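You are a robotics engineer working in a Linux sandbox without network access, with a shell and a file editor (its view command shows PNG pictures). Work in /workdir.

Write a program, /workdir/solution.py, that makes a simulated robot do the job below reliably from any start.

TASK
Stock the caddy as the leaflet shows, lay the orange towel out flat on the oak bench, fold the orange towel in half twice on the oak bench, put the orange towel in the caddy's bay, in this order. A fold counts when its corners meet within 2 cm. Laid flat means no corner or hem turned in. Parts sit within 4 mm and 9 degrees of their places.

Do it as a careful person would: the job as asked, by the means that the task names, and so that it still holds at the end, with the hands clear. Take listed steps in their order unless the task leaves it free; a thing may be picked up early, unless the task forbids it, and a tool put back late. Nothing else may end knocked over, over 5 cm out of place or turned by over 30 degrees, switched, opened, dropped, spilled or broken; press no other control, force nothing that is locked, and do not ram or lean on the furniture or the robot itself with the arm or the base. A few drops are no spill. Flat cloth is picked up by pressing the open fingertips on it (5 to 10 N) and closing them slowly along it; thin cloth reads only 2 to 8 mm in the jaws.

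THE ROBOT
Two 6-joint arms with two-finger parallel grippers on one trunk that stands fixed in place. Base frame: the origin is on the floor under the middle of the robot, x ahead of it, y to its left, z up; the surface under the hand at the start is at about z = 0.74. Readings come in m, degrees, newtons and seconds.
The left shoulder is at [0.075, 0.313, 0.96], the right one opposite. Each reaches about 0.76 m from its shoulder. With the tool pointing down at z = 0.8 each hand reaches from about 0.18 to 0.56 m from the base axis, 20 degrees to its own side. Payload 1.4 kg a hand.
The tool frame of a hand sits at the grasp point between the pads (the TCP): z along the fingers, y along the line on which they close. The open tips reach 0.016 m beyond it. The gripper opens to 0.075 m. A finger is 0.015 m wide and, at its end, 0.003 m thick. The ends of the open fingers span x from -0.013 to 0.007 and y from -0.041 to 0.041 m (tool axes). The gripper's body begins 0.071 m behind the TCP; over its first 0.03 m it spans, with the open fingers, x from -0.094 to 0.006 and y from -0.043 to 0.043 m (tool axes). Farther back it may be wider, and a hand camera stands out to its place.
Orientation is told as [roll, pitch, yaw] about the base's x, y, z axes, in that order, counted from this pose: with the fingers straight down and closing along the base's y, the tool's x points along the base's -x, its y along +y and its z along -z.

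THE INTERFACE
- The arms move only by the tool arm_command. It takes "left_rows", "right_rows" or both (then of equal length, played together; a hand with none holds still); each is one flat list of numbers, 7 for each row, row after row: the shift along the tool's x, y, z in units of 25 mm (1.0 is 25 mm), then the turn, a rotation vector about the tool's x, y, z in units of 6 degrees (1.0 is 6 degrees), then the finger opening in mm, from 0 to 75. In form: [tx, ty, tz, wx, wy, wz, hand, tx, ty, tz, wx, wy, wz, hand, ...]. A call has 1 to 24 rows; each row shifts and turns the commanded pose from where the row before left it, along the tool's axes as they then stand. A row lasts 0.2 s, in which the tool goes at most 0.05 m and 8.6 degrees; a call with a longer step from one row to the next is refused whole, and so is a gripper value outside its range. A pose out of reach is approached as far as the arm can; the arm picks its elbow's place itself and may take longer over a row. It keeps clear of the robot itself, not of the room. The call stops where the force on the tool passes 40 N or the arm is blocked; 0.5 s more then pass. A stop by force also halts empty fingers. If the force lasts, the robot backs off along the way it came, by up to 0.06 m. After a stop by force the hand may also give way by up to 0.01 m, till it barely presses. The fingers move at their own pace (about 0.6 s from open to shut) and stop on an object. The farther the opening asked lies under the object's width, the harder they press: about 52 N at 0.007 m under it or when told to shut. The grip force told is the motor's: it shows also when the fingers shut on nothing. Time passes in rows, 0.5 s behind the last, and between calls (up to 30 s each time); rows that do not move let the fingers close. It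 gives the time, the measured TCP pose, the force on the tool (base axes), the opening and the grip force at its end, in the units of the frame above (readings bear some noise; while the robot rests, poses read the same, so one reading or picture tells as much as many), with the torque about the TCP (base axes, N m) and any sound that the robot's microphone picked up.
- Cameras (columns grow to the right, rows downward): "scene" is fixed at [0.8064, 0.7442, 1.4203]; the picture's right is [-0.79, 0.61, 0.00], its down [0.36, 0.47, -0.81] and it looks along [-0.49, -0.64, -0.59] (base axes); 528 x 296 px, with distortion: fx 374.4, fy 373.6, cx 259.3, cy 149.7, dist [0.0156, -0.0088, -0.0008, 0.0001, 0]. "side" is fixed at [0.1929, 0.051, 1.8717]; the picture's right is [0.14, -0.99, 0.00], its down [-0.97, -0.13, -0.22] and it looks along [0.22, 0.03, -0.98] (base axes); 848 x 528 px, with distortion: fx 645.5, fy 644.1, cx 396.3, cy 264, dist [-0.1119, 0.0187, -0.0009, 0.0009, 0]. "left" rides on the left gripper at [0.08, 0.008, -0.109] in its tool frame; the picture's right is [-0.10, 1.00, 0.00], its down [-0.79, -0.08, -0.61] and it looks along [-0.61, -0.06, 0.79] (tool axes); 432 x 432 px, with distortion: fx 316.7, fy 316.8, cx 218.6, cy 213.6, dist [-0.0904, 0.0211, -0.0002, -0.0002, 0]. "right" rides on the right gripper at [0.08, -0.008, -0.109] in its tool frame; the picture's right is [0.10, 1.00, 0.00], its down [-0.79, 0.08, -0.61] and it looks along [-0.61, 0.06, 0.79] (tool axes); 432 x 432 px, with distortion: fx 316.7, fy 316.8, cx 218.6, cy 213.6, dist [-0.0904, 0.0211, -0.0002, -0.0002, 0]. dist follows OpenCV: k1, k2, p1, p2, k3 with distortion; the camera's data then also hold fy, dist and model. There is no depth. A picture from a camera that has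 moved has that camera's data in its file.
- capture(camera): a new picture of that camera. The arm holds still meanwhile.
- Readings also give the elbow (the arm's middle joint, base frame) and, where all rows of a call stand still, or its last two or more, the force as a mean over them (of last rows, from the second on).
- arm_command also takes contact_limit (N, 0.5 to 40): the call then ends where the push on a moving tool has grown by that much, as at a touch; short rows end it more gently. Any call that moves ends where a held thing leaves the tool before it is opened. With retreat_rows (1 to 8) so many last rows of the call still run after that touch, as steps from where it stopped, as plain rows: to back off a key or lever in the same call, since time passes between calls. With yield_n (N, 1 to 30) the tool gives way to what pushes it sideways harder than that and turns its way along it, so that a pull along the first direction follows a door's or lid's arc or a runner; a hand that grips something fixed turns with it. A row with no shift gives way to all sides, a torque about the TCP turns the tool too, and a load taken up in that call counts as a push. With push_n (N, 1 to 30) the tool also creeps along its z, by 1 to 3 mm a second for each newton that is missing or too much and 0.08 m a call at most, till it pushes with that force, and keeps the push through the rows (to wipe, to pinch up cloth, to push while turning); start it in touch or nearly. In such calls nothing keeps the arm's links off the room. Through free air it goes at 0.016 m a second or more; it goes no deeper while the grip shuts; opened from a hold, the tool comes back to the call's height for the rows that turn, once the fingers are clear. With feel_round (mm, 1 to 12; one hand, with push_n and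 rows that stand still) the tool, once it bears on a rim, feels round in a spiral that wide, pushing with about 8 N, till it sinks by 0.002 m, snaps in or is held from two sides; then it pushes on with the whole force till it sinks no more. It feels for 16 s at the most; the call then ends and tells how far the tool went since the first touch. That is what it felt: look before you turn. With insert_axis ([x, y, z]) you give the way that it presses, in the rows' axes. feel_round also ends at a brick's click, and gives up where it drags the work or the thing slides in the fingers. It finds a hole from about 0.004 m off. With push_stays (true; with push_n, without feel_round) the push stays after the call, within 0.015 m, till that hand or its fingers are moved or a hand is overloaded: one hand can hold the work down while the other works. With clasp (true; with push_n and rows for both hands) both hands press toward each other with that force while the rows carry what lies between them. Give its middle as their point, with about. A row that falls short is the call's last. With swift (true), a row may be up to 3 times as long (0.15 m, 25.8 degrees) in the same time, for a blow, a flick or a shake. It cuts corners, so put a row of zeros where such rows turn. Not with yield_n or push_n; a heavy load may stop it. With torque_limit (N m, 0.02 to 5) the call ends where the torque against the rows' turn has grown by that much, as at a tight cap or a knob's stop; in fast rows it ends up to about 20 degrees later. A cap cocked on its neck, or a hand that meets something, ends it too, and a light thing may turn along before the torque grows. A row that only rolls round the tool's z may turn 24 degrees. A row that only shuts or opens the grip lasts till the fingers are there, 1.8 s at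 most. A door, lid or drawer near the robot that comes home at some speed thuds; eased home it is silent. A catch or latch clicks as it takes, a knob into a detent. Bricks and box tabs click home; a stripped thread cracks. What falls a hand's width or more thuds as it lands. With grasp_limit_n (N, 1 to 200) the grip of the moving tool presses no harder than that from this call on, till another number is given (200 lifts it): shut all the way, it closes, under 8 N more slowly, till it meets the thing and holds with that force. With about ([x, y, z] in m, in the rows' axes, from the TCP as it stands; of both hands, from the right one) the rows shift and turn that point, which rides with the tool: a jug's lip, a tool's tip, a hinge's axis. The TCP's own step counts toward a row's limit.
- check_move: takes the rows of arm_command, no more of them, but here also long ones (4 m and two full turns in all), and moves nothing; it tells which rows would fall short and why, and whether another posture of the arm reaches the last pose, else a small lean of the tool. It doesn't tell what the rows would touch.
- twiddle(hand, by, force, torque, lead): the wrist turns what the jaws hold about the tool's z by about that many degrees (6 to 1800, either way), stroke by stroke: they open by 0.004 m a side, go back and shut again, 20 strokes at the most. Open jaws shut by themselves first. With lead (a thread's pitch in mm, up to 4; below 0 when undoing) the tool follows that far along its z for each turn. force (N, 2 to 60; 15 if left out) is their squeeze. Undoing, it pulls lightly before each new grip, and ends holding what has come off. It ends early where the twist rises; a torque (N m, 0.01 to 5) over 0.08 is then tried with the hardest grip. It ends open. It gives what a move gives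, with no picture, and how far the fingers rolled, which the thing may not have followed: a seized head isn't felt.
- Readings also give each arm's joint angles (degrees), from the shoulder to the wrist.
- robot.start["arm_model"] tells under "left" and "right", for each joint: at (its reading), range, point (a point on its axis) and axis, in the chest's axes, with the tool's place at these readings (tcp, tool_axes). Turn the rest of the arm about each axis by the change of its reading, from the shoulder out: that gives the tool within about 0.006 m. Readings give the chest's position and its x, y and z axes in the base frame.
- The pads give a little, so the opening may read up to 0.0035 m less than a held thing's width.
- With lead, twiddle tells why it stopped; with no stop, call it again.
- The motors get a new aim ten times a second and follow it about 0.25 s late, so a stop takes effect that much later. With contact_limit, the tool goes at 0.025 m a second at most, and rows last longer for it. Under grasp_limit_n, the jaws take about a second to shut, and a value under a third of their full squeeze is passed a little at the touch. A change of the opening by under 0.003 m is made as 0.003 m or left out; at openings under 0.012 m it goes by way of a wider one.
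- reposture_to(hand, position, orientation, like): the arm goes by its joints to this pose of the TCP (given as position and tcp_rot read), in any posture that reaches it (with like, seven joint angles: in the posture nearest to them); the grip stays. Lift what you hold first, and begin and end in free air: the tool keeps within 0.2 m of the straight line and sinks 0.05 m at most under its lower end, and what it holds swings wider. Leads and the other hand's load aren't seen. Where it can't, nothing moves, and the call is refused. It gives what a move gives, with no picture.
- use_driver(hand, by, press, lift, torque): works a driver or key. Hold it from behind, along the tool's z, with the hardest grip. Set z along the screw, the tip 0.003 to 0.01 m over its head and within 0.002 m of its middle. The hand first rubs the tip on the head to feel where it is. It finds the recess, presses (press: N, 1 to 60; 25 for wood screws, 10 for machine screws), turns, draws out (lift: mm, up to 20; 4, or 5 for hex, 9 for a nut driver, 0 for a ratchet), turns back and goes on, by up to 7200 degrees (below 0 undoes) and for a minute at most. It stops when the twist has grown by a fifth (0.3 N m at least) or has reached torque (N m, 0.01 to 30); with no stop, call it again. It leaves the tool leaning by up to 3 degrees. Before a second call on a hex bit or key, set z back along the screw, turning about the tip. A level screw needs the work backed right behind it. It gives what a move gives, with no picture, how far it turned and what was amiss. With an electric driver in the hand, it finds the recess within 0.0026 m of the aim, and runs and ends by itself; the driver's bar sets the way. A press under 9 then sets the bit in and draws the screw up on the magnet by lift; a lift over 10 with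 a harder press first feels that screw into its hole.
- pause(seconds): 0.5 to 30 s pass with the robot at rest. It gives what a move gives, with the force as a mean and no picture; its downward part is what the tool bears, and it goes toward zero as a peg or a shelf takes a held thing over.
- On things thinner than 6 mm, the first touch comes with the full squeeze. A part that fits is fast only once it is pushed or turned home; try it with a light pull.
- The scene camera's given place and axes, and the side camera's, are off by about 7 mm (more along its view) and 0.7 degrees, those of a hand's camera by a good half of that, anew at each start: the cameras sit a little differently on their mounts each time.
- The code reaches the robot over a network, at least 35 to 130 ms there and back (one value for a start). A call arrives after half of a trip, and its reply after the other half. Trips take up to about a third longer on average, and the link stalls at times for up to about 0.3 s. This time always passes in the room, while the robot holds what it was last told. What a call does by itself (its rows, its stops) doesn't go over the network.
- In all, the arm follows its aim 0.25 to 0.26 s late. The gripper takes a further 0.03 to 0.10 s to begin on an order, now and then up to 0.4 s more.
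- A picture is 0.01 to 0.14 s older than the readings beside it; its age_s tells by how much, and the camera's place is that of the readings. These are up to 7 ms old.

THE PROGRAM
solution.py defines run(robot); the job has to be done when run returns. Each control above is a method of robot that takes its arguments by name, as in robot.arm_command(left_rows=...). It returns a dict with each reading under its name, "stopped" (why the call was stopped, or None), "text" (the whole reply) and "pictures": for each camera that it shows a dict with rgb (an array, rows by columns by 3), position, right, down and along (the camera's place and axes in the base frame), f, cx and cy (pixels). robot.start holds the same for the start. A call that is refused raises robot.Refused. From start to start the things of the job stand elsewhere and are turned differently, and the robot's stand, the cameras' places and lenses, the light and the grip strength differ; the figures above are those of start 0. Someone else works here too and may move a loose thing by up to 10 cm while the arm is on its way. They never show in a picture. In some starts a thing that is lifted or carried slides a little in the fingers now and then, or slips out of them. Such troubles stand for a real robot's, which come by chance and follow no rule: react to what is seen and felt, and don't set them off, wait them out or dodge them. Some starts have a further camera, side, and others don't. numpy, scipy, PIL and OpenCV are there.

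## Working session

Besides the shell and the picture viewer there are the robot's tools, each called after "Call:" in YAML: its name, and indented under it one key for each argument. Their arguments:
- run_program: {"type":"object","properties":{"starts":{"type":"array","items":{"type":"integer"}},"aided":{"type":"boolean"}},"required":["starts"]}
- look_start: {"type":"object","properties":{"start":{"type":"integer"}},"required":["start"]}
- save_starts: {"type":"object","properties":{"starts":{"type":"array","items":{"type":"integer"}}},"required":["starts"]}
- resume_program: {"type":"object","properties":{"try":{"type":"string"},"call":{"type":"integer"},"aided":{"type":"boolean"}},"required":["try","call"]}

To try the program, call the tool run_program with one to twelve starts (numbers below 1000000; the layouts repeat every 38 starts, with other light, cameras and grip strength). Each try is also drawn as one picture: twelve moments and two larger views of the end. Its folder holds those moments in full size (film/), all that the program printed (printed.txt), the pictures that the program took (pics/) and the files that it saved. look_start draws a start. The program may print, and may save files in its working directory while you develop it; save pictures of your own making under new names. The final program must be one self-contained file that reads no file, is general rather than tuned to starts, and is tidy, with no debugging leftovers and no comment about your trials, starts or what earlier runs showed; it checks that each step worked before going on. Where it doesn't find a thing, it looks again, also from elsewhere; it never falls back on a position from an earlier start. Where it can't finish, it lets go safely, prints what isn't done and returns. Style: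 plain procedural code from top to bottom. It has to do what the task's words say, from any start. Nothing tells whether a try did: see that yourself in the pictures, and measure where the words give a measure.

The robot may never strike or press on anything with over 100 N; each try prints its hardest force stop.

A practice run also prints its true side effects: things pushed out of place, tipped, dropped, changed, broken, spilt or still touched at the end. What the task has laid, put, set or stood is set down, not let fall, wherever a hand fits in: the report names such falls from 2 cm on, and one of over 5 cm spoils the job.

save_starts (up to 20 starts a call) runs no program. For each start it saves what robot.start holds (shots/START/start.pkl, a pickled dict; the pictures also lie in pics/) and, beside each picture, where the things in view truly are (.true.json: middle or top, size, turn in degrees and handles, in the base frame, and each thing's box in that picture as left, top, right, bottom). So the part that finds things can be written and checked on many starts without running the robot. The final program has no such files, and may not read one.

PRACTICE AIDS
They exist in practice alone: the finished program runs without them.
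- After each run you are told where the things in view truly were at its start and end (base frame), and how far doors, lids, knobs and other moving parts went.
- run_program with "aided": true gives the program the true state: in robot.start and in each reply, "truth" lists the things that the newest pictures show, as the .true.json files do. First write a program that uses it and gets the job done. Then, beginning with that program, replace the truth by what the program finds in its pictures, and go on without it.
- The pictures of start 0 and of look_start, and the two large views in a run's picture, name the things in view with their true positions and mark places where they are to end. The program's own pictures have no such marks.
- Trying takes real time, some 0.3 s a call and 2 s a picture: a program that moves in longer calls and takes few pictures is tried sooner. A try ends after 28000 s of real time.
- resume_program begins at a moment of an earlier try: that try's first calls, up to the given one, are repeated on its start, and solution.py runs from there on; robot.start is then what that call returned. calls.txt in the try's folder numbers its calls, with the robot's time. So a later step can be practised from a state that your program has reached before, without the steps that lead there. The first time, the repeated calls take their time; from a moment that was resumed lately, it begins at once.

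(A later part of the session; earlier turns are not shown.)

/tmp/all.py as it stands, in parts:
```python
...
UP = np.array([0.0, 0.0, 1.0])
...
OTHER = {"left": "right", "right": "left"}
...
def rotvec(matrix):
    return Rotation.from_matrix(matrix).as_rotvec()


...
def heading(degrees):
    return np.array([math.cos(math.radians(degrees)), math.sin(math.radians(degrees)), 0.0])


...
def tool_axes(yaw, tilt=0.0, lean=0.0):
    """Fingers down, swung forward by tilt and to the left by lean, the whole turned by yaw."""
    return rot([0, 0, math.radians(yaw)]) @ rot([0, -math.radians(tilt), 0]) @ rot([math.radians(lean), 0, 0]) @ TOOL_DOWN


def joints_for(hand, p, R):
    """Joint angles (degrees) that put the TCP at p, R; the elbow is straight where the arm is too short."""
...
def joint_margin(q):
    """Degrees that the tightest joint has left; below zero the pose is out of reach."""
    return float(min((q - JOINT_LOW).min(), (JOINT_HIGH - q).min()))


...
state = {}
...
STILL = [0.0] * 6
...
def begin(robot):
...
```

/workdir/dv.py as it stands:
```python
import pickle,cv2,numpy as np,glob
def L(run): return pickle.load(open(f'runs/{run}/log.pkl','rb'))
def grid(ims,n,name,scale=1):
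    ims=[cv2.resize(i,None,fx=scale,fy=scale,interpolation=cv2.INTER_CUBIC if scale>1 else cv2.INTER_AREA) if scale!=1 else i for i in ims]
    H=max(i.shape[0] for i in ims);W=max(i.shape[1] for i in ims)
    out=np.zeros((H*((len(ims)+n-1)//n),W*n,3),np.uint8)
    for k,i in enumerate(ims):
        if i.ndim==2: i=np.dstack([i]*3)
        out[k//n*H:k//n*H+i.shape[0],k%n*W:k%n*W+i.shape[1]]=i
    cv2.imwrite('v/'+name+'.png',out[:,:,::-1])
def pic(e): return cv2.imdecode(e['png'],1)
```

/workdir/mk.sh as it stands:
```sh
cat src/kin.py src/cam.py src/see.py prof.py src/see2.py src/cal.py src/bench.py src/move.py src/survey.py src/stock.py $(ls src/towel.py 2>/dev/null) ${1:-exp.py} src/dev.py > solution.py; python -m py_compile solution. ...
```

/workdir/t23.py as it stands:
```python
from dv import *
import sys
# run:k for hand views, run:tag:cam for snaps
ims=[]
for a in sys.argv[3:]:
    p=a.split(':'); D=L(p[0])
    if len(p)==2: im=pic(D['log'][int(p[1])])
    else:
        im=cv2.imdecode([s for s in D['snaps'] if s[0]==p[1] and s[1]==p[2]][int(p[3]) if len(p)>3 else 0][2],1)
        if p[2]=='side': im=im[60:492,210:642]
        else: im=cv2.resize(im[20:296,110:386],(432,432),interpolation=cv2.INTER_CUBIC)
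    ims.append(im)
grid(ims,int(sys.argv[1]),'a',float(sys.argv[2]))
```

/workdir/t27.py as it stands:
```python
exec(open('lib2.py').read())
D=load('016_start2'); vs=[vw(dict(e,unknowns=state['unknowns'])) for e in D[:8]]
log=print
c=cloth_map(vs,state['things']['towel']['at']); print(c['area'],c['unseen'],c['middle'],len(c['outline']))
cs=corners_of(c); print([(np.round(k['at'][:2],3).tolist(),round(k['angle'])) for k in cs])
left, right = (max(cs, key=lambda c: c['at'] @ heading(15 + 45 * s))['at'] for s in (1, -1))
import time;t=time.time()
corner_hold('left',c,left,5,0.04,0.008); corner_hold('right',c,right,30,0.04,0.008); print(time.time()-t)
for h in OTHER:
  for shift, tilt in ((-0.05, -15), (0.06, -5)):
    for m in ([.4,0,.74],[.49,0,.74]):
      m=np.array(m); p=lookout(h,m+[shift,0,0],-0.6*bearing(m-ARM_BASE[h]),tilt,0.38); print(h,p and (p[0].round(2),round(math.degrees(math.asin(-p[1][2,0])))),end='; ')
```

```bash
cd /workdir && export OMP_NUM_THREADS=1 && sed -i "s/^D=load('016_start2'); vs=.*/D=load('016_start2'); TH=dict(state['things']); U=state['unknowns']; vs=[vw(dict(e,unknowns=U)) for e in D[:8]]; state['things']=TH/" t27.py && python t27.py; cat src/stock.py | head -150
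```

```text
0.033791999999999996 109 [0.42388324 0.04331834 0.743     ] 486
[([0.521, -0.045], 100), ([0.529, 0.051], 126), ([0.448, 0.166], 102), ([0.361, 0.115], 134), ([0.313, 0.038], 105), ([0.304, 0.029], 52), ([0.298, -0.043], 47)]
hold left [ 0.448  0.132  0.743  5.    16.   ] 6.5
hold right [ 0.499 -0.025  0.743 30.    16.   ] 6.5
0.18418407440185547
left (array([0.28, 0.04, 0.97]), 5); left (array([0.38, 0.08, 0.96]), 5); left (array([0.39, 0.07, 0.96]), 5); left (array([0.43, 0.03, 0.95]), 15); right (array([ 0.27, -0.03,  0.97]), 5); right (array([ 0.38, -0.08,  0.96]), 5); right (array([ 0.39, -0.07,  0.96]), 5); right (array([ 0.43, -0.03,  0.95]), 15); 

# ---------------------------------------------------------------- stocking the caddy

# Heights above its foot at which each supply may be gripped, the best first.
GRIP_HEIGHTS = {"yellow": (0.058, 0.066, 0.073), "white": (0.066, 0.076, 0.084), "red": (0.056, 0.064), "blue": (0.072, 0.082),
                "pink": (0.048, 0.056), "purple": (0.044, 0.054), "green": (0.044, 0.052, 0.058)}
GRIP_WIDTHS = {"yellow": 0.024, "white": 0.032, "red": 0.05, "blue": 0.036, "pink": 0.021, "purple": 0.027, "green": 0.052}
SOFT_GRIP = 25
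TILTS = (-20, -10, 0, 10, 20, 30, 40, 50, 56, 61)


def standing(name, foot):
    return {"name": name, "at": np.array(foot, float), "axes": np.eye(3)}


def in_tool(thing, pose):
    return dict(thing, at=(thing["at"] - pose[0]) @ pose[1], axes=pose[1].T @ thing["axes"])


def in_room(held, pose):
    return dict(held, at=pose[0] + pose[1] @ held["at"], axes=pose[1] @ held["axes"])


def open_for(name, spare):
    return min(0.075, 2 * max(r for _, r in ENVELOPES[name]) + spare)


def best_approach(hand, name, foot, tilt, height, spare, strain=0):
    """The best way for the hand to come to, or leave, the supply standing at foot: merit, pose, and the way back."""
    best, opening = (-1e9, None, None), open_for(name, spare)
    for turn in sorted(range(-105, 106, 15), key=abs):
        yaw = bearing(foot - ARM_BASE[hand]) + turn
        pose = foot + UP * height, tool_axes(yaw, tilt)
        reach = within_reach(hand, pose) + strain
        if reach < 0 or 12 + 4 - 0.03 * abs(turn) < best[0]:
            continue
        gap = clearance(hand, pose, opening, None, (name,))
        for back in (unit(UP - pose[1][:, 2]), UP, -pose[1][:, 2]):
            if 1000 * min(gap, 0.012) + 4 - 0.03 * abs(turn) <= best[0]:
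                break
            way_gap = min(clearance(hand, (pose[0] + d * back, pose[1]), opening, None, (name,)) for d in (0.025, 0.05, 0.08))
            way_reach = min(reach, *(within_reach(hand, (pose[0] + way, pose[1])) + strain for way in (0.08 * back, 0.035 * UP)))
            merit = 1000 * min(gap, way_gap, 0.012) + 0.5 * min(way_reach, 8) - 0.03 * abs(turn)
            if way_reach >= 0 and merit > best[0]:
                best = merit, pose, back
    return best


def plan_grip(hand, name, source, target, strain=0):
    """The tilt and height of grip that suit both ends of a carry: merit, and the approaches at both ends."""
    best = -1e9, None, None
    for tilt in TILTS:
        for rank, height in enumerate(GRIP_HEIGHTS[name]):
            body = gripper_balls(round(1000 * GRIP_WIDTHS[name]))[1]
            own_gap = (gap_to_supply(standing(name, np.zeros(3)), UP * height + body[:, :3] @ tool_axes(0, tilt).T) - body[:, 3]).min()
            eye = UP * height + tool_axes(0, tilt) @ state["mount"][hand][0]
            foot_out_of_sight = tilt - math.degrees(math.atan2(-eye[0] - GRIP_WIDTHS[name] / 2, eye[2] + 0.01)) + 10
            cost = 1.0 * rank + 0.04 * abs(tilt - 15) + 500 * max(0.0, 0.008 - own_gap) + 0.3 * max(0.0, foot_out_of_sight) * (hand == "right")
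            if own_gap < 0.002 or 16 - cost < best[0]:
                continue
            there = best_approach(hand, name, target, tilt, height, 0.012, strain)
            here = best_approach(hand, name, source, tilt, height, 0.02, strain) if there[0] - cost > best[0] else there
            if min(here[0], there[0]) - cost > best[0]:
                best = min(here[0], there[0]) - cost, here[1:], there[1:]
                log_plan = (tilt, height, round(here[0], 1), round(there[0], 1), round(own_gap, 4))  #dev
    log('plan', hand, name, round(best[0], 1), log_plan if best[1] else None)  #dev
    return best


def handover_spots(name):
    """Free places on the bench that both hands reach, the best first."""
    points = MAP_POINTS[::5, ::5].reshape(-1, 3)
    room = np.minimum(gaps(points + 0.005 * UP, ("bench", name)), 2 * (points[:, 0] - state["front"]))
    left, right = (np.linalg.norm((points - ARM_BASE[hand])[:, :2], axis=1) for hand in OTHER)
    merit = np.minimum(room, 0.09) - 0.6 * np.maximum(left - 0.45, 0) - 0.6 * np.maximum(right - 0.42, 0) - np.maximum(0.3 - right, 0) - np.maximum(0.3 - points[:, 0], 0)
    spots = []
    for k in np.argsort(-np.where(room > 0.035, merit, -9))[:200]:
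        if room[k] > 0.035 and all(np.linalg.norm(points[k] - other) > 0.07 for other in spots):
            spots.append(points[k])
    return spots[:5]


def see_held(hand, view):
    """Measures how the supply sits in the fingers, where it may have slid down; False if it isn't seen there."""
    held, (p, R) = state["held"][hand], view["tool"]
    expected, best = in_room(held, view["tool"]), None
    log('carried', held["name"], truth_of(expected), 'tool', np.round(np.degrees(rotvec(expected['axes']))[:2]), round(width_now(hand) * 1000, 1))  #dev
    pivot = cross(R[:, 1], expected["at"] - p)
    ways = np.array([[*(0.0007 * R[:, 0]), 0, 0, 0], [*(0.0007 * R[:, 2]), 0, 0, 0], [*(0.0007 * R[:, 1]), 0, 0, 0],
                     [*(0.008 * pivot), *(0.008 * R[:, 1])], [0, 0, 0, *(0.008 * unit(cross(R[:, 1], expected["axes"][:, 2])))]])
    others = list(state["things"].values())
    for drop in np.arange(0, 0.025, 0.004):
        seen = fit_thing(view, dict(expected, at=expected["at"] - drop * expected["axes"][:, 2]), np.vstack([ways, [*(-0.002 * (drop > 0) * UP), 0, 0, 0]]), others, (5, 3, 2.5))
        merit = seen["match"] - 0.15 * (drop > 0) if seen else 0.0
        if merit > (best[0] if best else 0.3):
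            best = merit, seen
    log('held', hand, held["name"], None if best is None else (round(best[1]["match"], 2), np.round((best[1]["at"] - expected["at"]) * 1000, 1)), truth_of(best[1]) if best else '')  #dev
    if best:
        state["held"][hand] = in_tool(dict(held, at=best[1]["at"], axes=best[1]["axes"]), view["tool"])
    return bool(best)


def holding(hand):
    return state["held"][hand] is not None and width_now(hand) > 0.4 * GRIP_WIDTHS[state["held"][hand]["name"]]


def look_closely(hand, name, R):
    """Looks at a supply from the side that the axes R come from. Gives it as seen, or forgets it."""
    known = state["things"][name]
    middle = known["at"] + 0.6 * HEIGHTS[name] * UP
    turn = wrap(bearing(R[:, 1]) - 90 - bearing(middle - ARM_BASE[hand]))
    for way in ((turn, min(20.0, math.degrees(math.asin(-R[2, 0]))), 0.24), (turn / 2, 5, 0.33), (-50 if turn > 0 else 50, 5, 0.3)):
        view = look_at(hand, middle, *way)
        seen = view and spot(view, name)
        log('pick', name, truth_of(seen) if seen else None)  #dev
        if seen:
            record(view, seen, 0.012)
            update(view)
            return seen
    del state["things"][name]
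    return None


def pick(hand, name, approach):
    """Takes the supply up; False if it wasn't where it had been, or wasn't caught."""
    (p, R), back = approach
    was = state["things"][name]["at"]
    state["grip"][hand] = 1000 * open_for(name, 0.02)
    seen = look_closely(hand, name, R)
    if not seen or np.linalg.norm((seen["at"] - was)[:2]) > 0.012:
        return False
    goal = seen["at"] + p - was, R
    if clearance(hand, goal, open_for(name, 0.02), None, (name,)) < 0:
        return False
    travel(hand, (goal[0] + 0.08 * back, R))
    view = look(hand)
    again = spot(view, name)
    if again and np.linalg.norm((again["at"] - seen["at"])[:2]) > 0.012:
        record(view, again)
        return False
    log('again', name, truth_of(again) if again else None)  #dev
    if again and again["whole"] > 0.6 * seen["whole"]:
        seen, goal = again, (again["at"] + p - was, R)
    slide(hand, goal, 0.016)
    settle(hand, goal[0], 0.0025)
    pose = tool_now(hand)
    set_grip([hand], 0.0, grasp_limit_n=SOFT_GRIP if name == "red" else 200)
    held = in_tool(standing(name, seen["at"]), pose)
    held["at"][1] = 0.0
```

```bash
cd /workdir && sh mk.sh && cat runs/016_start2/log.txt | cut -c1-260 | tail -30; cat t25.py
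```

```text
102 #17 move r 2  [ 0.246  -0.0324  1.1062] [ 0.9 -1.1  0.2] 0.0  
102 #17 span 0.213 0.2153 [0.2, -0.8, 0.6] [0.3, 1.6, 1.5] 0.0034 0.0
103 #17 move l 2  [0.2449 0.1913 1.107 ] [-0.2  1.   1.1] 3.4  
103 #17 move r 2  [ 0.2463 -0.0373  1.1055] [ 1.2 -0.  -0.5] 0.0  
103 #17 span 0.225 0.2261 [0.9, -1.0, 1.4] [0.0, 2.1, 1.7] 0.0034 0.0
104 #17 move l 2  [0.2451 0.1969 1.1068] [-0.   0.6  0.8] 3.4  
104 #17 move r 2  [ 0.2455 -0.0434  1.1067] [ 0.4 -0.1  0.8] 0.0  
104 #17 span 0.237 0.2377 [0.3, -1.7, 1.4] [-0.2, 1.8, 2.2] 0.0034 0.0
105 #17 move l 2  [0.2443 0.203  1.1064] [-0.8  0.7  0.4] 3.4  
105 #17 move r 2  [ 0.2449 -0.0495  1.1058] [-0.2 -0.2 -0.2] 0.0  
105 #17 span 0.249 0.2499 [-0.1, -1.3, 1.5] [0.9, 1.5, 0.9] 0.0034 0.0
106 #17 move l 2  [0.2441 0.2084 1.1049] [-1.  0. -1.] 3.4  
106 #17 move r 2  [ 0.2451 -0.0561  1.1064] [-0.  -0.7  0.4] 0.0  
106 #17 span 0.261 0.2617 [-0.3, -0.7, -0.7] [0.4, 3.2, 1.5] 0.0034 0.0
106 #17 TOWEL taut [[261, 279, 824], [299, 62, 743], [249, 237, 851], [261, 214, 1074]] 0.24 1.103 
110 #19 move l 16  [0.4432 0.2059 0.9104] [-1.9 -1.3 -5.6] 3.4  
110 #19 move r 16  [ 0.4449 -0.0532  0.9127] [-0.2  1.  -3.3] 0.0  
110 #19 TOWEL half [[270, 300, 768], [299, 62, 743], [333, 242, 743], [458, 211, 880]] 0.36 0.909 
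114 #19 move l 11  [0.5777 0.2046 0.7698] [ 2.6 -2.6  3.8] 3.4  
114 #19 move r 11  [ 0.5754 -0.0549  0.7685] [ 0.3 -0.7  2.6] 0.0  
114 #19 TOWEL down [[314, 258, 764], [326, 62, 743], [386, 216, 760], [594, 212, 743]] 0.39 0.792 
124 #19 move l 4  [0.5771 0.2067 0.8175] [ 2.  -0.5  1.5] 30.2  
124 #19 move r 4  [ 0.578  -0.0534  0.8185] [2.9 0.8 2.6] 30.0  
124 #19 TOWEL open [[314, 257, 765], [326, 62, 743], [385, 217, 759], [611, 222, 743]] 0.4 0.792 
124 #19 travel l 0.06 0.006 [0.02  0.075]
128 #19 move l 15  [0.2893 0.3878 0.9728] [-0.7 -2.2  2.8] 30.2  
128 #19 travel r 0.0 0.013 [0.04  0.075]
131 #19 move r 15  [ 0.286  -0.3892  0.9709] [-4.   0.8  0.9] 30.0  
131 #19 TOWEL laid [[314, 257, 765], [326, 62, 743], [385, 217, 759], [611, 222, 743]] 0.4 0.792 
131 #19 END real 346 cpu 11
exec(open('lib2.py').read())
import sys,re
ims=[]
for run in sys.argv[1:]:
    D=load(run); txt=open(f'runs/{run}/log.txt').read()
    holds=[np.array(m.split(),float) for m in re.findall(r'hold \w+ \[([^\]]*)\]',txt)]
    c=np.array(eval(re.search(r'TOWEL start (\[\[.*?\]\])',txt).group(1)))/1000
    mid=c.mean(0); g=np.arange(0.2,-0.2,-0.001)
    P=np.stack(np.broadcast_arrays(mid[0]+g[:,None],mid[1]+g[None,:],0.743),-1)
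    best=[]
    for k,e in enumerate(D[:15]):
        e=dict(e,unknowns=state['unknowns']); v=vw(e); cl=(sample(v['clear'],project(v,c))>.99).sum(); best.append((cl,-np.linalg.norm((v['t']-c[2])[:2]),k))
    k=max(best)[2]; v=vw(dict(D[k],unknowns=state['unknowns']))
    im=np.clip(sample(v['colour'],project(v,P)),0,255).astype(np.uint8).copy()
    px=lambda p:(int(round((mid[1]+0.2-p[1])*1000)),int(round((mid[0]+0.2-p[0])*1000)))
    for q in c: cv2.circle(im,px(q),2,(0,0,255),-1)
    for h in holds:
        for s in (-1,1):
            q=h[:3]+s*0.0165*heading(h[3]+90); cv2.line(im,px(q),px(q+0.012*heading(h[3])),(0,0,0),2)
    ims.append(im)
grid(ims,3,'a',1.2)
```

Call:
run_program:
  starts: [2,8,12]
  aided: true

```text
start 2: the program ran to its end; ended at 271 s after 201 calls; force stops 0; side effects: none; picture: runs/017_start2/film.png
truly, at the start (base frame, m): grey cleaning caddy middle [0.507, -0.415, 0.754], turned -79.0 degrees; blue screen spray middle [0.488, 0.375, 0.808], turned -86.0 degrees; red air blower middle [0.413, 0.368, 0.808], turned -86.0 degrees; white swab tube middle [0.428, 0.297, 0.787], turned -86.0 degrees; yellow key brush middle [0.512, 0.277, 0.798], turned 142.0 degrees; green gel tub middle [0.318, 0.361, 0.772], turned -86.0 degrees; purple lube bottle middle [0.301, 0.287, 0.786], turned -86.0 degrees; pink keycap puller middle [0.363, 0.292, 0.798], turned -86.0 degrees; orange towel middle [0.391, 0.036, 0.758], its own corners [[0.355, 0.076, 0.743], [0.303, -0.049, 0.748], [0.511, -0.017, 0.743], [0.448, 0.17, 0.744]], 39% lying open; oak bench top [0.607, -0.02, 0.74], turned -90.0 degrees; caddy's bay top [0.45, -0.426, 0.746], turned -79.0 degrees; beige supplies tray middle [0.396, 0.332, 0.746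], turned -86.0 degrees
truly, at the end (base frame, m): grey cleaning caddy middle [0.507, -0.415, 0.754], turned -79.0 degrees; blue screen spray middle [0.488, 0.375, 0.808], turned -86.0 degrees; red air blower middle [0.413, 0.368, 0.808], turned -86.0 degrees; white swab tube middle [0.428, 0.297, 0.787], turned -86.0 degrees; yellow key brush middle [0.512, 0.277, 0.798], turned 142.0 degrees; green gel tub middle [0.318, 0.361, 0.772], turned -86.0 degrees; purple lube bottle middle [0.301, 0.287, 0.786], turned -86.0 degrees; pink keycap puller middle [0.363, 0.292, 0.798], turned -86.0 degrees; orange towel middle [0.374, -0.012, 0.748], its own corners [[0.227, 0.111, 0.743], [0.231, -0.01, 0.759], [0.466, -0.08, 0.743], [0.53, 0.118, 0.746]], 69% lying open; oak bench top [0.607, -0.02, 0.74], turned -90.0 degrees; caddy's bay top [0.45, -0.426, 0.746], turned -79.0 degrees; beige supplies tray middle [0.396, 0.332, 0.746], turned -86.0 degrees; light tiles lead middle [0.442, -0.687, 1.012]; light tiles plug middle [0.5, -0.673, 1.0], turned -180.0 degrees

start 8: the program ran to its end; ended at 261 s after 181 calls; force stops 0; side effects: care towel is still touched; picture: runs/017_start8/film.png
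truly, at the start (base frame, m): grey cleaning caddy middle [0.414, -0.446, 0.754], turned -95.0 degrees; blue screen spray middle [0.488, 0.322, 0.808], turned -93.0 degrees; red air blower middle [0.413, 0.324, 0.808], turned -93.0 degrees; white swab tube middle [0.419, 0.252, 0.787], turned -93.0 degrees; yellow key brush middle [0.492, 0.251, 0.798], turned -108.0 degrees; green gel tub middle [0.318, 0.329, 0.772], turned -93.0 degrees; purple lube bottle middle [0.291, 0.258, 0.786], turned -93.0 degrees; pink keycap puller middle [0.354, 0.255, 0.798], turned -93.0 degrees; orange towel middle [0.341, 0.014, 0.757], its own corners [[0.293, 0.04, 0.743], [0.279, -0.092, 0.753], [0.469, -0.011, 0.743], [0.359, 0.17, 0.744]], 41% lying open; oak bench top [0.557, -0.07, 0.74], turned -90.0 degrees; caddy's bay top [0.356, -0.441, 0.746], turned -95.0 degrees; beige supplies tray middle [0.391, 0.291, 0.746], turned -93.0 degrees; caddy leaflet middle [0.741, -0.097, 0.873], turned -102.0 degrees
truly, at the end (base frame, m): grey cleaning caddy middle [0.414, -0.446, 0.754], turned -95.0 degrees; blue screen spray middle [0.488, 0.322, 0.808], turned -93.0 degrees; red air blower middle [0.413, 0.324, 0.808], turned -93.0 degrees; white swab tube middle [0.419, 0.252, 0.787], turned -93.0 degrees; yellow key brush middle [0.492, 0.251, 0.798], turned -108.0 degrees; green gel tub middle [0.318, 0.329, 0.772], turned -93.0 degrees; purple lube bottle middle [0.291, 0.258, 0.786], turned -93.0 degrees; pink keycap puller middle [0.354, 0.255, 0.798], turned -93.0 degrees; orange towel middle [0.405, -0.021, 0.748], its own corners [[0.258, 0.082, 0.76], [0.248, -0.04, 0.761], [0.522, -0.074, 0.743], [0.558, 0.115, 0.744]], 68% lying open; oak bench top [0.557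, -0.07, 0.74], turned -90.0 degrees; caddy's bay top [0.356, -0.441, 0.746], turned -95.0 degrees; beige supplies tray middle [0.391, 0.291, 0.746], turned -93.0 degrees; caddy leaflet middle [0.741, -0.097, 0.873], turned -102.0 degrees

start 12: the program ran to its end; ended at 247 s after 164 calls; force stops 0; side effects: none; picture: runs/017_start12/film.png
truly, at the start (base frame, m): grey cleaning caddy middle [0.472, -0.315, 0.754], turned -90.0 degrees; blue screen spray middle [0.529, 0.396, 0.808], turned -103.0 degrees; red air blower middle [0.456, 0.411, 0.808], turned -103.0 degrees; white swab tube middle [0.449, 0.339, 0.787], turned -103.0 degrees; yellow key brush middle [0.64, 0.346, 0.794], turned 19.0 degrees; green gel tub middle [0.363, 0.432, 0.772], turned -103.0 degrees; purple lube bottle middle [0.325, 0.367, 0.786], turned -103.0 degrees; pink keycap puller middle [0.386, 0.353, 0.798], turned -103.0 degrees; orange towel middle [0.451, 0.13, 0.756], its own corners [[0.409, 0.166, 0.743], [0.388, 0.025, 0.747], [0.578, 0.088, 0.743], [0.524, 0.277, 0.76]], 44% lying open; oak bench top [0.658, 0.03, 0.74], turned -90.0 degrees; caddy's bay top [0.413, -0.316, 0.746], turned -90.0 degrees; beige supplies tray middle [0.429, 0.382, 0.746], turned -103.0 degrees
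truly, at the end (base frame, m): grey cleaning caddy middle [0.472, -0.315, 0.754], turned -90.0 degrees; blue screen spray middle [0.529, 0.396, 0.808], turned -103.0 degrees; red air blower middle [0.456, 0.411, 0.808], turned -103.0 degrees; white swab tube middle [0.449, 0.339, 0.787], turned -103.0 degrees; yellow key brush middle [0.64, 0.346, 0.794], turned 19.0 degrees; green gel tub middle [0.363, 0.432, 0.772], turned -103.0 degrees; purple lube bottle middle [0.325, 0.367, 0.786], turned -103.0 degrees; pink keycap puller middle [0.386, 0.353, 0.798], turned -103.0 degrees; orange towel middle [0.437, 0.008, 0.743], its own corners [[0.285, 0.173, 0.743], [0.274, -0.139, 0.745], [0.584, -0.156, 0.743], [0.596, 0.16, 0.747]], 100% lying open; oak bench top [0.658, 0.03, 0.74], turned -90.0 degrees; caddy's bay top [0.413, -0.316, 0.746], turned -90.0 degrees; beige supplies tray middle [0.429, 0.382, 0.746], turned -103.0 degrees; light tiles lead middle [0.492, -0.637, 1.012]; light tiles plug middle [0.55, -0.623, 1.0], turned -180.0 degrees
```

```bash
cd /workdir && for s in 12 2 8; do echo == $s; grep -v -E " (move|travel|nudge) " runs/017_start$s/log.txt | cut -c1-200 | grep -v survey; done
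```

```text
== 12
74 #21 TOWEL start [[409, 166, 743], [388, 25, 747], [578, 88, 743], [524, 277, 760]] 0.44 0.796 
74 #21 corners 0.03598 0 [([0.412, 0.018], 114), ([0.476, 0.066], 100), ([0.508, 0.051], 85), ([0.543, 0.051], 129), ([0.596, 0.062], 85), ([0.585, 0.133], 86), ([0.572, 0.189], 84), ([0.537, 0.282], 
74 #21 middle [0.431 0.015 0.74 ]
74 #21 hold left [ 0.519  0.246  0.743 28.053 28.   ] 3.7
88 #21 pressed left [-1.3  0.1  0.5] [0.6, 0.0, 9.2] 
90 #21 closed left 0.04 [4.7 1.5 4.5] [-0.1, 0.4, 0.1] 0.0193 stopped in row 5 (left hand): the held thing left the tool; the commanded pose is now the measured one 
92 #22 hold right [ 0.574  0.082  0.743 27.053 40.   ] 5.4
109 #22 pressed right [ 5.4  3.9 -0.4] [0.5, 0.6, 8.8] 
117 #22 closed right 0.04 [5.5 4.9 0.3] [-1.6, -0.1, 8.7] 0.0049 None 
119 #23 TOWEL apinched [[410, 166, 743], [388, 25, 744], [586, 88, 755], [511, 271, 746]] 0.42 0.793 
127 #23 TOWEL ahung [[228, 159, 824], [230, -108, 783], [298, -78, 1053], [263, 125, 1070]] 0.16 1.103 
128 #23 span 0.185 0.1685 [-1.2, -4.4, 1.3] [-0.3, 4.1, 1.5] 0.0058 0.0037
128 #23 TOWEL ataut [[207, 155, 825], [216, -108, 785], [299, -73, 1051], [262, 128, 1073]] 0.17 1.105 
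132 #23 TOWEL ahalf [[313, 142, 743], [252, -117, 683], [466, -76, 850], [436, 121, 874]] 0.56 0.902 
136 #23 TOWEL adown [[305, 181, 743], [265, -133, 743], [516, -66, 743], [574, 119, 743]] 0.87 0.765 
143 #23 TOWEL aopen [[303, 180, 743], [265, -133, 743], [516, -66, 743], [584, 153, 745]] 0.92 0.766 
162 #27 TOWEL alaid [[303, 180, 743], [265, -133, 743], [516, -66, 743], [584, 153, 745]] 0.92 0.766 
162 #27 corners 0.09 0 [([0.595, 0.098], 130), ([0.535, 0.152], 133), ([0.308, 0.179], 95), ([0.27, -0.133], 105)]
162 #27 hold left [  0.314   0.149   0.743 -18.918  16.   ] 6.5
175 #27 pressed left [1.3 1.2 1. ] [-0.2, -1.0, 8.8] 
183 #27 closed left 0.04 [1.4 1.8 0.8] [-0.8, -1.0, 8.6] 0.0086 None 
184 #28 hold right [ 0.278 -0.105  0.743  5.082  4.   ] 6.3
196 #28 pressed right [ 1.3 -1.8 -1.7] [-1.9, -0.3, 7.8] 
200 #28 closed right 0.04 [ 3.4  2.7 -1.5] [-0.6, 0.1, 9.4] 0.0029 None 
201 #29 TOWEL bpinched [[301, 146, 756], [268, -100, 759], [515, -70, 743], [591, 151, 746]] 0.88 0.771 
209 #29 TOWEL bhung [[599, 140, 1064], [602, -108, 1058], [593, -148, 826], [621, 139, 780]] 0.15 1.094 
210 #29 span 0.269 0.2495 [3.8, -3.0, 1.9] [3.0, 3.7, 1.9] 0.0086 0.0028
210 #29 TOWEL btaut [[599, 141, 1061], [601, -109, 1053], [622, -147, 817], [651, 142, 778]] 0.15 1.089 
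214 #29 TOWEL bhalf [[416, 137, 884], [413, -110, 880], [555, -145, 743], [641, 139, 748]] 0.63 0.901 
218 #29 TOWEL bdown [[285, 135, 746], [279, -113, 745], [584, -156, 743], [596, 160, 747]] 0.95 0.76 
225 #29 TOWEL bopen [[285, 173, 743], [274, -139, 745], [584, -156, 743], [596, 160, 747]] 1.0 0.748 
245 #33 TOWEL blaid [[285, 173, 743], [274, -139, 745], [584, -156, 743], [596, 160, 747]] 1.0 0.748 
245 #33 corners 0.097832 0 [([0.582, -0.15], 109), ([0.593, 0.126], 134), ([0.559, 0.158], 132), ([0.294, 0.172], 104), ([0.281, -0.14], 95)]
246 #33 MARK laid 246.6
246 #33 END real 614 cpu 19
== 2
67 #19 TOWEL start [[355, 76, 743], [303, -49, 748], [511, -17, 743], [448, 170, 744]] 0.39 0.8 
67 #19 corners 0.036164 0 [([0.349, -0.057], 114), ([0.522, -0.053], 100), ([0.52, 0.02], 81), ([0.505, 0.039], 125), ([0.515, 0.082], 118), ([0.449, 0.167], 99), ([0.293, 0.019], 111), ([0.296, -0.03
67 #19 middle [0.4  0.   0.74]
67 #19 hold left [ 0.449  0.135  0.743  6.541 16.   ] 6.5
80 #19 pressed left [-0.5  1.7 -0.3] [0.1, 0.4, 9.2] 
84 #19 closed left 0.04 [ 0.5  0.4 -0.3] [0.5, -0.5, 11.1] 0.0041 None 
86 #20 hold right [ 0.5   -0.027  0.743 30.541 16.   ] 6.5
108 #20 pressed right [3.4 0.6 2.2] [0.1, 1.4, 10.1] 
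111 #20 closed right 0.04 [ 6.1 -2.   3.1] [-1.6, -0.7, 9.4] 0.0 None 
113 #20 hold right [ 0.488 -0.017  0.743 30.541 16.   ] 6.5
127 #20 pressed right [ 1.5 -1.8  2.7] [3.4, 3.6, 9.9] 
132 #20 closed right 0.055 [ 4.8 -4.8  2.6] [-0.5, -0.1, 9.3] 0.0038 None 
134 #21 TOWEL apinched [[355, 76, 743], [302, -49, 746], [504, -16, 747], [454, 150, 743]] 0.39 0.796 
141 #21 TOWEL ahung [[212, 97, 807], [172, -94, 803], [249, -71, 1003], [238, 94, 1068]] 0.16 1.1 
142 #21 span 0.169 0.1652 [-0.9, -1.1, 0.3] [-0.4, 2.3, 0.4] 0.0038 0.0034
143 #21 span 0.181 0.1679 [0.4, -2.8, 0.9] [-0.8, 2.7, -0.2] 0.0038 0.0034
143 #21 TOWEL ataut [[206, 93, 806], [173, -96, 805], [249, -71, 1006], [238, 97, 1067]] 0.17 1.1 
147 #21 TOWEL ahalf [[247, 103, 743], [212, -82, 747], [420, -74, 809], [414, 95, 873]] 0.42 0.902 
151 #21 TOWEL adown [[254, 103, 743], [264, -41, 767], [484, -76, 742], [548, 97, 743]] 0.69 0.781 
157 #21 TOWEL aopen [[254, 103, 743], [265, -40, 766], [484, -78, 743], [565, 116, 746]] 0.7 0.782 
176 #25 TOWEL alaid [[254, 103, 743], [265, -40, 766], [484, -78, 743], [565, 116, 746]] 0.7 0.782 
176 #25 corners 0.06815199999999999 0 [([0.514, -0.11], 108), ([0.556, -0.105], 86), ([0.565, 0.115], 45), ([0.536, 0.114], 132), ([0.258, 0.1], 96), ([0.293, -0.119], 103)]
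176 #25 hold left [ 0.27   0.072  0.743 -2.893 -2.   ] 5.8
188 #25 pressed left [ 0.1 -0.3 -0.2] [-0.6, 0.6, 9.5] 
196 #25 closed left 0.04 [ 0.2 -0.8 -0.3] [1.5, 0.5, 10.1] 0.0038 None 
197 #25 MOVED orange towel [0.414, -0.022, 0.749] [0.409, -0.014, 0.749] None
197 #26 hold right [ 0.291 -0.091  0.743 21.107 10.   ] 6.4
216 #26 pressed right [-0.3 -6.2 32.4] [0.8, 2.4, -1.5] 
219 #26 closed right 0.04 [-1.7 -8.3 33.1] [1.4, 0.5, -0.5] 0.0 None 
221 #26 hold right [ 0.297 -0.075  0.743 21.107 16.   ] 6.5
230 #26 pressed right [-2.  -0.9  2.4] [-0.5, -1.9, 10.0] 
236 #26 closed right 0.055 [-0.5  3.9  2.5] [-0.8, -0.5, 8.4] 0.0043 None 
237 #27 TOWEL bpinched [[267, 70, 757], [271, -22, 765], [484, -78, 743], [562, 116, 746]] 0.64 0.776 
238 #27 TOWEL bhung [[267, 70, 757], [271, -21, 764], [484, -78, 743], [562, 116, 746]] 0.64 0.776 
239 #27 span 0.161 0.136 [3.1, -3.1, -1.7] [0.8, 1.8, -2.2] 0.0038 0.0043
239 #27 TOWEL btaut [[282, 68, 774], [273, -15, 760], [484, -78, 743], [562, 116, 746]] 0.62 0.794 
242 #27 TOWEL bhalf [[277, 69, 776], [255, -14, 764], [471, -79, 743], [527, 122, 746]] 0.59 0.796 
244 #27 TOWEL bdown [[268, 66, 773], [240, -13, 756], [466, -80, 743], [530, 119, 746]] 0.62 0.791 
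250 #27 TOWEL bopen [[227, 109, 743], [240, 8, 764], [466, -80, 743], [530, 118, 746]] 0.68 0.778 
269 #31 TOWEL blaid [[227, 111, 743], [231, -10, 759], [466, -80, 743], [530, 118, 746]] 0.69 0.777 
269 #31 corners 0.067332 0 [([0.524, -0.096], 119), ([0.531, 0.116], 100), ([0.233, 0.107], 101), ([0.231, -0.096], 88)]
270 #31 MARK laid 270.6
270 #31 END real 843 cpu 16
== 8
69 #19 TOWEL start [[293, 40, 743], [279, -92, 753], [469, -11, 743], [359, 170, 744]] 0.41 0.805 
69 #19 corners 0.036823999999999996 0 [([0.484, -0.042], 103), ([0.467, 0.057], 112), ([0.422, 0.131], 125), ([0.36, 0.17], 99), ([0.287, 0.082], 125), ([0.253, 0.031], 109), ([0.255, -0.033], 102), (
69 #19 middle [ 0.4  -0.01  0.74]
69 #19 hold left [ 0.368  0.138  0.743 18.216 16.   ] 6.5
84 #19 pressed left [-4.5  2.9  0.7] [-1.0, -0.4, 7.2] 
87 #19 closed left 0.04 [-5.5  2.8  0.6] [0.5, -0.9, 9.4] 0.0028 None 
89 #20 hold right [ 0.46  -0.022  0.743 42.216 16.   ] 6.5
106 #20 pressed right [ 1.  -1.6  1.1] [0.9, 1.0, 8.4] 
110 #20 closed right 0.04 [ 0.4 -0.8  1.8] [0.4, 1.5, 9.9] 0.0031 None 
111 #21 TOWEL apinched [[293, 40, 743], [279, -92, 752], [480, -20, 748], [377, 157, 750]] 0.4 0.8 
118 #21 TOWEL ahung [[256, 73, 782], [173, -174, 806], [244, -99, 1063], [238, 96, 1070]] 0.12 1.095 
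119 #21 span 0.197 0.1996 [-1.5, -2.5, 0.5] [-0.3, 1.0, 1.0] 0.0025 0.0028
121 #21 span 0.209 0.2038 [-1.1, -2.7, 1.2] [0.0, 3.1, 1.5] 0.0025 0.0028
122 #21 span 0.221 0.2069 [-0.6, -3.5, 1.1] [-0.5, 2.4, 0.6] 0.0025 0.0028
122 #21 TOWEL ataut [[251, 73, 791], [166, -170, 806], [247, -103, 1066], [241, 105, 1076]] 0.1 1.098 
126 #21 TOWEL ahalf [[229, 88, 743], [198, -120, 755], [424, -106, 873], [422, 101, 880]] 0.48 0.902 
129 #21 TOWEL adown [[255, 91, 743], [256, -68, 781], [529, -77, 743], [560, 102, 743]] 0.71 0.782 
136 #21 TOWEL aopen [[255, 91, 743], [257, -66, 781], [524, -75, 743], [560, 113, 744]] 0.73 0.781 
156 #25 TOWEL alaid [[255, 91, 743], [257, -66, 781], [524, -75, 743], [560, 113, 744]] 0.73 0.781 
156 #25 corners 0.071172 0 [([0.564, -0.119], 104), ([0.541, 0.108], 133), ([0.258, 0.092], 104), ([0.262, -0.114], 113)]
156 #25 hold left [  0.272   0.068   0.743 -10.83   -2.   ] 5.8
170 #25 pressed left [ 1.1  1.3 -0.2] [0.2, -0.8, 7.9] 
173 #25 closed left 0.04 [ 0.9  2.1 -0.4] [0.6, -1.1, 9.5] 0.0037 None 
175 #26 hold right [ 0.28  -0.098  0.743 13.17   4.   ] 6.3
195 #26 pressed right [ 32.5 -49.2  33.3] [0.5, 1.2, -0.3] stops so far: 1
198 #26 closed right 0.04 [ 31.6 -50.6  33.3] [1.6, 1.1, -1.1] 0.0 None stops so far: 1
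202 #26 hold right [ 0.286 -0.092  0.743 13.17   4.   ] 6.3
219 #26 pressed right [ 17.5 -51.7 107.7] [1.2, 1.7, -1.5] stops so far: 1
223 #26 closed right 0.055 [ 18.9 -51.5 109.4] [1.0, 1.3, 0.1] 0.0 None stops so far: 1
230 #26 hold right [ 0.284 -0.082  0.743 13.17   4.   ] 6.3
247 #26 pressed right [ 39.9 -60.2 137.1] [0.0, 0.9, -0.5] stops so far: 1
251 #26 closed right 0.07 [ 41.1 -61.5 139.4] [-0.9, -0.1, -0.7] 0.0 None stops so far: 1
260 #26 END real 737 cpu 15
```

```bash
cd /workdir && export OMP_NUM_THREADS=1 && python t23.py 4 0.75 017_start12:start:side 017_start12:ataut:scene 017_start12:alaid:side 017_start12:btaut:scene 017_start12:bhalf:scene 017_start12:blaid:side 017_start12:blaid:scene 017_start12:30 017_start2:ataut:scene 017_start2:alaid:side 017_start8:ataut:scene 017_start8:alaid:side && awk '$1>=175 && $1<=200' runs/017_start8/log.txt | cut -c1-250 | head -24; awk '$1>=197 && $1<=240' runs/017_start2/log.txt | grep -v nudge | cut -c1-250 | head -30
```

```text
175 #25 move l 5  [0.2815 0.0642 0.7734] [ 4.1 -2.5  2.5] 3.7  
175 #26 hold right [ 0.28  -0.098  0.743 13.17   4.   ] 6.3
175 #26 travel r 0.0 0.003 [0.067 0.021]
178 #26 move r 12  [ 0.2942 -0.1055  0.8006] [10.2 -8.   1.2] 39.7 stopped in row 11 (right hand): the arm was blocked (forearm on the other arm); the commanded pose is now the measured one right hand out of reach, approached as far as the arm can: r
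179 #26 move r 5  [ 0.2978 -0.1005  0.787 ] [13.8 -3.  15.7] 39.7  right hand out of reach, approached as far as the arm can: row 3 (row 3: the arm would meet the other arm; short by 0.008 m and 0.0 degrees) | the right forearm leant on something, up
180 #26 nudge r [-0.1  0.  -0. ] [ 0.1 -0.1  2.1] 
181 #26 nudge r [-0.1  0.  -0. ] [ 0.1 -1.9  2.2] 
182 #26 nudge r [-0.  -0.  -0.1] [ 1.6 -1.2  1.9] 
183 #26 nudge r [-0.1 -0.   0. ] [-0.7 -1.7  1.7] 
184 #26 nudge r [ 0.  -0.  -0.1] [ 1.4 -1.1  2.3] 
184 #26 nudge r [-0.1  0.1 -0. ] [ 0.8 -2.   1.8] 
185 #26 nudge r [-1.1 -0.9 -4.4] [ 1.4 -1.5  2.1] 
186 #26 nudge r [ 0.8  0.7 -3.3] [ 0.5 -0.9  2.4] 
188 #26 nudge r [ 0.6  0.3 -1.7] [ 0.2 -0.6  1.4] 
188 #26 nudge r [-0.1 -0.   0. ] [ 0.2 -0.6  2.8] 
189 #26 nudge r [ 1.   0.6 -3.7] [ 1.5 -1.1  1.9] 
190 #26 nudge r [-0.8 -0.5 -4.6] [ 0.8 -1.   1.3] 
192 #26 nudge r [ 0.1 -0.2 -5.9] [ 0.7 -1.   3.6] 
193 #26 nudge r [-0.   0.2 -0.8] [ 0.3 -1.1  5. ] 
194 #26 nudge r [ 10.3 -21.6  18.8] [ 1.1  0.7 -1. ] 
195 #26 nudge r [  7.7 -24.1  11.7] [ 0.5  1.2 -0.3] 
195 #26 pressed right [ 32.5 -49.2  33.3] [0.5, 1.2, -0.3] stops so far: 1
198 #26 closed right 0.04 [ 31.6 -50.6  33.3] [1.6, 1.1, -1.1] 0.0 None stops so far: 1
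197 #25 move l 5  [0.2776 0.0673 0.7746] [ 1.8 -4.4  3.7] 3.8  
197 #25 MOVED orange towel [0.414, -0.022, 0.749] [0.409, -0.014, 0.749] None
197 #26 hold right [ 0.291 -0.091  0.743 21.107 10.   ] 6.4
197 #26 travel r 0.0 0.003 [0.074 0.023]
200 #26 move r 11  [ 0.2844 -0.0895  0.7979] [-8.9  0.6 -1.8] 39.6  
202 #26 move r 5  [ 0.293  -0.0908  0.772 ] [-0.3 -0.8  0.3] 39.6  
216 #26 pressed right [-0.3 -6.2 32.4] [0.8, 2.4, -1.5] 
219 #26 closed right 0.04 [-1.7 -8.3 33.1] [1.4, 0.5, -0.5] 0.0 None 
221 #26 move r 7  [ 0.2976 -0.0904  0.8008] [ 4.3 -0.3 29.2] 0.0  
221 #26 hold right [ 0.297 -0.075  0.743 21.107 16.   ] 6.5
221 #26 travel r 0.0 0.003 [0.025 0.018]
222 #26 move r 3  [ 0.2951 -0.0761  0.8018] [-2.6 -1.4  2. ] 54.7  
224 #26 move r 5  [ 0.2963 -0.0754  0.7691] [-1.4 -0.7 -2.6] 54.7  
230 #26 pressed right [-2.  -0.9  2.4] [-0.5, -1.9, 10.0] 
236 #26 closed right 0.055 [-0.5  3.9  2.5] [-0.8, -0.5, 8.4] 0.0043 None 
237 #26 move r 4  [ 0.2981 -0.0707  0.765 ] [ 0.4  4.  -6.7] 4.3  right hand out of reach, approached as far as the arm can: row 1 (row 1: the arm would meet the other arm; short by 0.007 m and 1.0 degrees)
237 #27 TOWEL bpinched [[267, 70, 757], [271, -22, 765], [484, -78, 743], [562, 116, 746]] 0.64 0.776 
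238 #27 move l 26 t [0.2786 0.0668 0.7758] [-292.1  -10.  -318. ] 3.8 stopped in row 1 (left hand): the arm was blocked (arm near the other arm); the commanded pose is now the measured one left hand out of reach, approached as far as the arm can: row
238 #27 move r 26 t [ 0.2972 -0.0695  0.7653] [-272.     7.2 -327.4] 4.3 stopped in row 1 (left hand): the arm was blocked (arm near the other arm); the commanded pose is now the measured one left hand out of reach, approached as far as the arm can: 
238 #27 TOWEL bhung [[267, 70, 757], [271, -21, 764], [484, -78, 743], [562, 116, 746]] 0.64 0.776 
239 #27 move l 23 t [0.2937 0.0647 0.7934] [-277.1  -18.2 -300.4] 3.8  right hand out of reach, approached as far as the arm can: row 1 (row 1: the arm would meet the other arm; short by 0.011 m and 1.0 degrees) | stops so far: 1
239 #27 move r 23 t [ 0.3024 -0.0689  0.7724] [-266.9   13.8 -320.3] 4.3  right hand out of reach, approached as far as the arm can: row 1 (row 1: the arm would meet the other arm; short by 0.011 m and 1.0 degrees) | stops so far: 1
239 #27 span 0.161 0.136 [3.1, -3.1, -1.7] [0.8, 1.8, -2.2] 0.0038 0.0043
239 #27 TOWEL btaut [[282, 68, 774], [273, -15, 760], [484, -78, 743], [562, 116, 746]] 0.62 0.794 
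```

View /workdir/v/a.png

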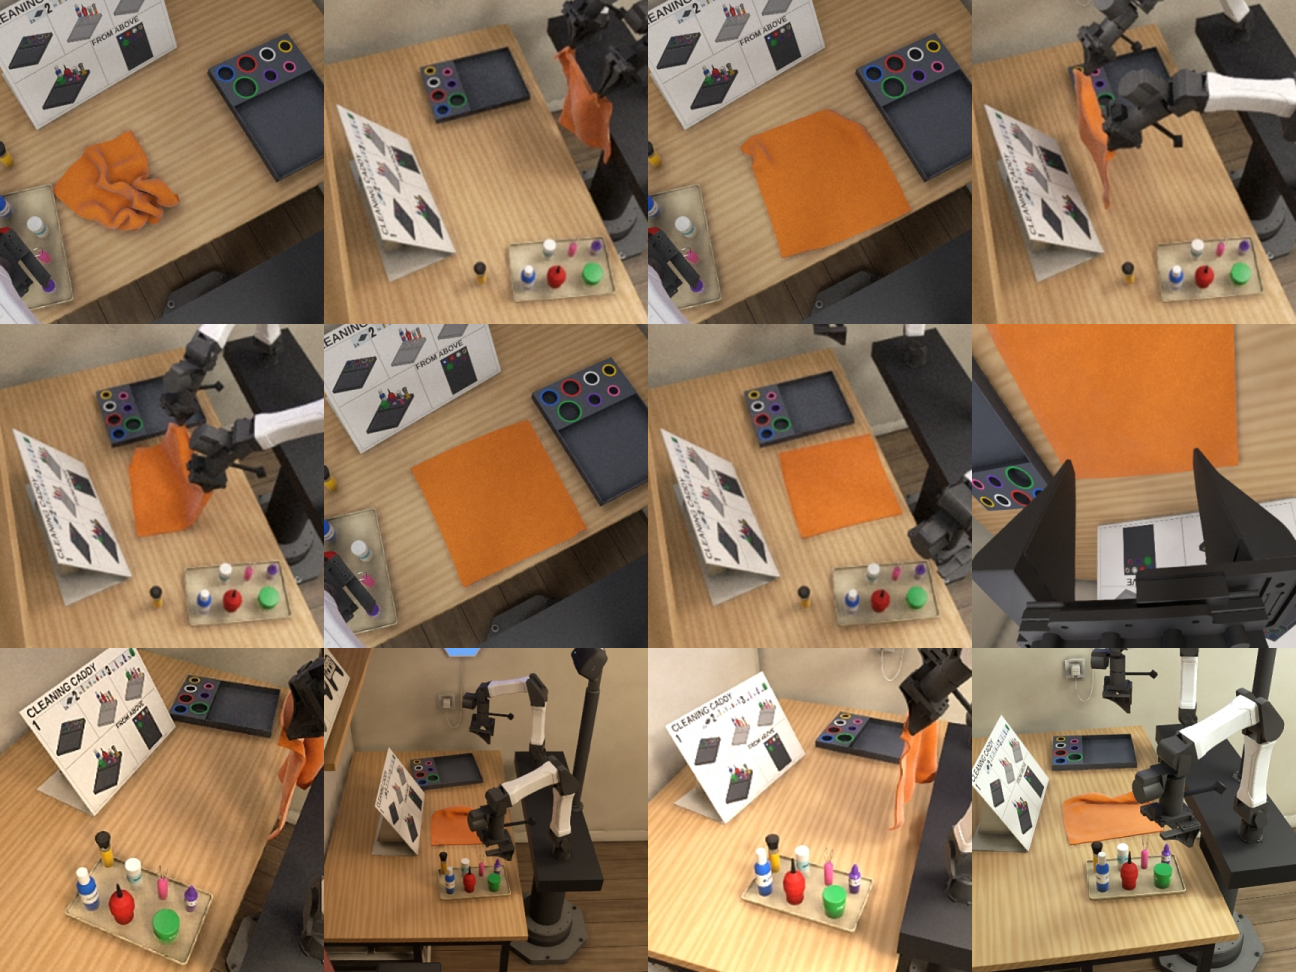

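```bash
cd /workdir && cp exp.py exp_t2.py
cat > exp.py <<'E'


def run(robot):
    begin(robot)
    rng = np.random.default_rng(int(abs(state['aim']['left'][0][0]) * 1e4))
    out = []
    def row(a, b, g):
        return [*((b[0] - a[0]) @ a[1] / 0.025), *(np.degrees(rotvec(a[1].T @ b[1])) / 6), g]
    t0 = time.time()
    while len(out) < 350 and time.time() - t0 < 420:
        hand = rng.choice(['left', 'right']); s = 1 if hand == 'left' else -1; other = OTHER[hand]
        z = rng.choice([0.77, 0.77, rng.uniform(0.8, 1.1)])
        a = np.array([rng.uniform(0.24, 0.6), s * rng.uniform(-0.1, 0.17), z])
        Ra = tool_axes(-s * rng.uniform(-30, 100), rng.uniform(-20, 45 if z < 0.8 else 75))
        Rb = tool_axes(s * rng.uniform(-30, 100), rng.uniform(-20, 45 if z < 0.8 else 75))
        d = heading(-s * 90 + rng.uniform(-80, 80))
        near = a + d * 0.04 + UP * rng.uniform(0, 0.03) + heading(rng.uniform(0, 360)) * rng.uniform(0, 0.03)
        poses = [(near + d * k * 0.012, Rb) for k in range(23, -1, -1)]
        if joint_margin(joints_for(hand, a, Ra)) < 0 or min(joint_margin(joints_for(other, *p)) for p in poses[:20]) < 0: continue
        rows = {hand: row(state['aim'][hand], (a, Ra), 50) + (STILL + [50]) * 23,
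                other: sum((row(p, q, 50) for p, q in zip([state['aim'][other]] + poses, poses)), [])}
        try:
            r = robot.check_move(**{h + '_rows': [float(x) for x in v] for h, v in rows.items()})
            text = r['text']
        except robot.Refused as e:
            text = 'REFUSED ' + str(e)
        out.append((hand, (a, Ra), poses, text))
    pickle.dump(out, open('meet.pkl', 'wb'))
E
sh mk.sh
```

```text
(no output)
```

Call:
run_program:
  starts: [0]
  aided: true

```text
start 0: the program ran to its end; ended at 48 s after 350 calls; force stops 0; side effects: none; picture: runs/018_start0/film.png
truly, at the start (base frame, m): grey cleaning caddy middle [0.407, -0.29, 0.754], turned -10.0 degrees; blue screen spray middle [0.515, 0.417, 0.808], turned -93.0 degrees; red air blower middle [0.44, 0.419, 0.808], turned -93.0 degrees; white swab tube middle [0.446, 0.347, 0.787], turned -93.0 degrees; yellow key brush middle [0.605, 0.29, 0.794], turned 172.0 degrees; green gel tub middle [0.345, 0.425, 0.772], turned -93.0 degrees; purple lube bottle middle [0.318, 0.354, 0.786], turned -93.0 degrees; pink keycap puller middle [0.381, 0.351, 0.798], turned -93.0 degrees; orange towel middle [0.464, 0.112, 0.758], its own corners [[0.428, 0.151, 0.743], [0.353, 0.051, 0.75], [0.599, 0.05, 0.743], [0.55, 0.24, 0.744]], 38% lying open; oak bench top [0.607, 0.03, 0.74], turned -90.0 degrees; caddy's bay top [0.396, -0.347, 0.746], turned -10.0 degrees; beige supplies tray middle [0.418, 0.387, 0.746], turned -93.0 degrees
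truly, at the end (base frame, m): grey cleaning caddy middle [0.407, -0.29, 0.754], turned -10.0 degrees; blue screen spray middle [0.515, 0.417, 0.808], turned -93.0 degrees; red air blower middle [0.44, 0.419, 0.808], turned -93.0 degrees; white swab tube middle [0.446, 0.347, 0.787], turned -93.0 degrees; yellow key brush middle [0.605, 0.29, 0.794], turned 172.0 degrees; green gel tub middle [0.345, 0.425, 0.772], turned -93.0 degrees; purple lube bottle middle [0.318, 0.354, 0.786], turned -93.0 degrees; pink keycap puller middle [0.381, 0.351, 0.798], turned -93.0 degrees; orange towel middle [0.464, 0.112, 0.758], its own corners [[0.428, 0.151, 0.743], [0.353, 0.051, 0.75], [0.599, 0.05, 0.743], [0.55, 0.24, 0.744]], 38% lying open; oak bench top [0.607, 0.03, 0.74], turned -90.0 degrees; caddy's bay top [0.396, -0.347, 0.746], turned -10.0 degrees; beige supplies tray middle [0.418, 0.387, 0.746], turned -93.0 degrees
```

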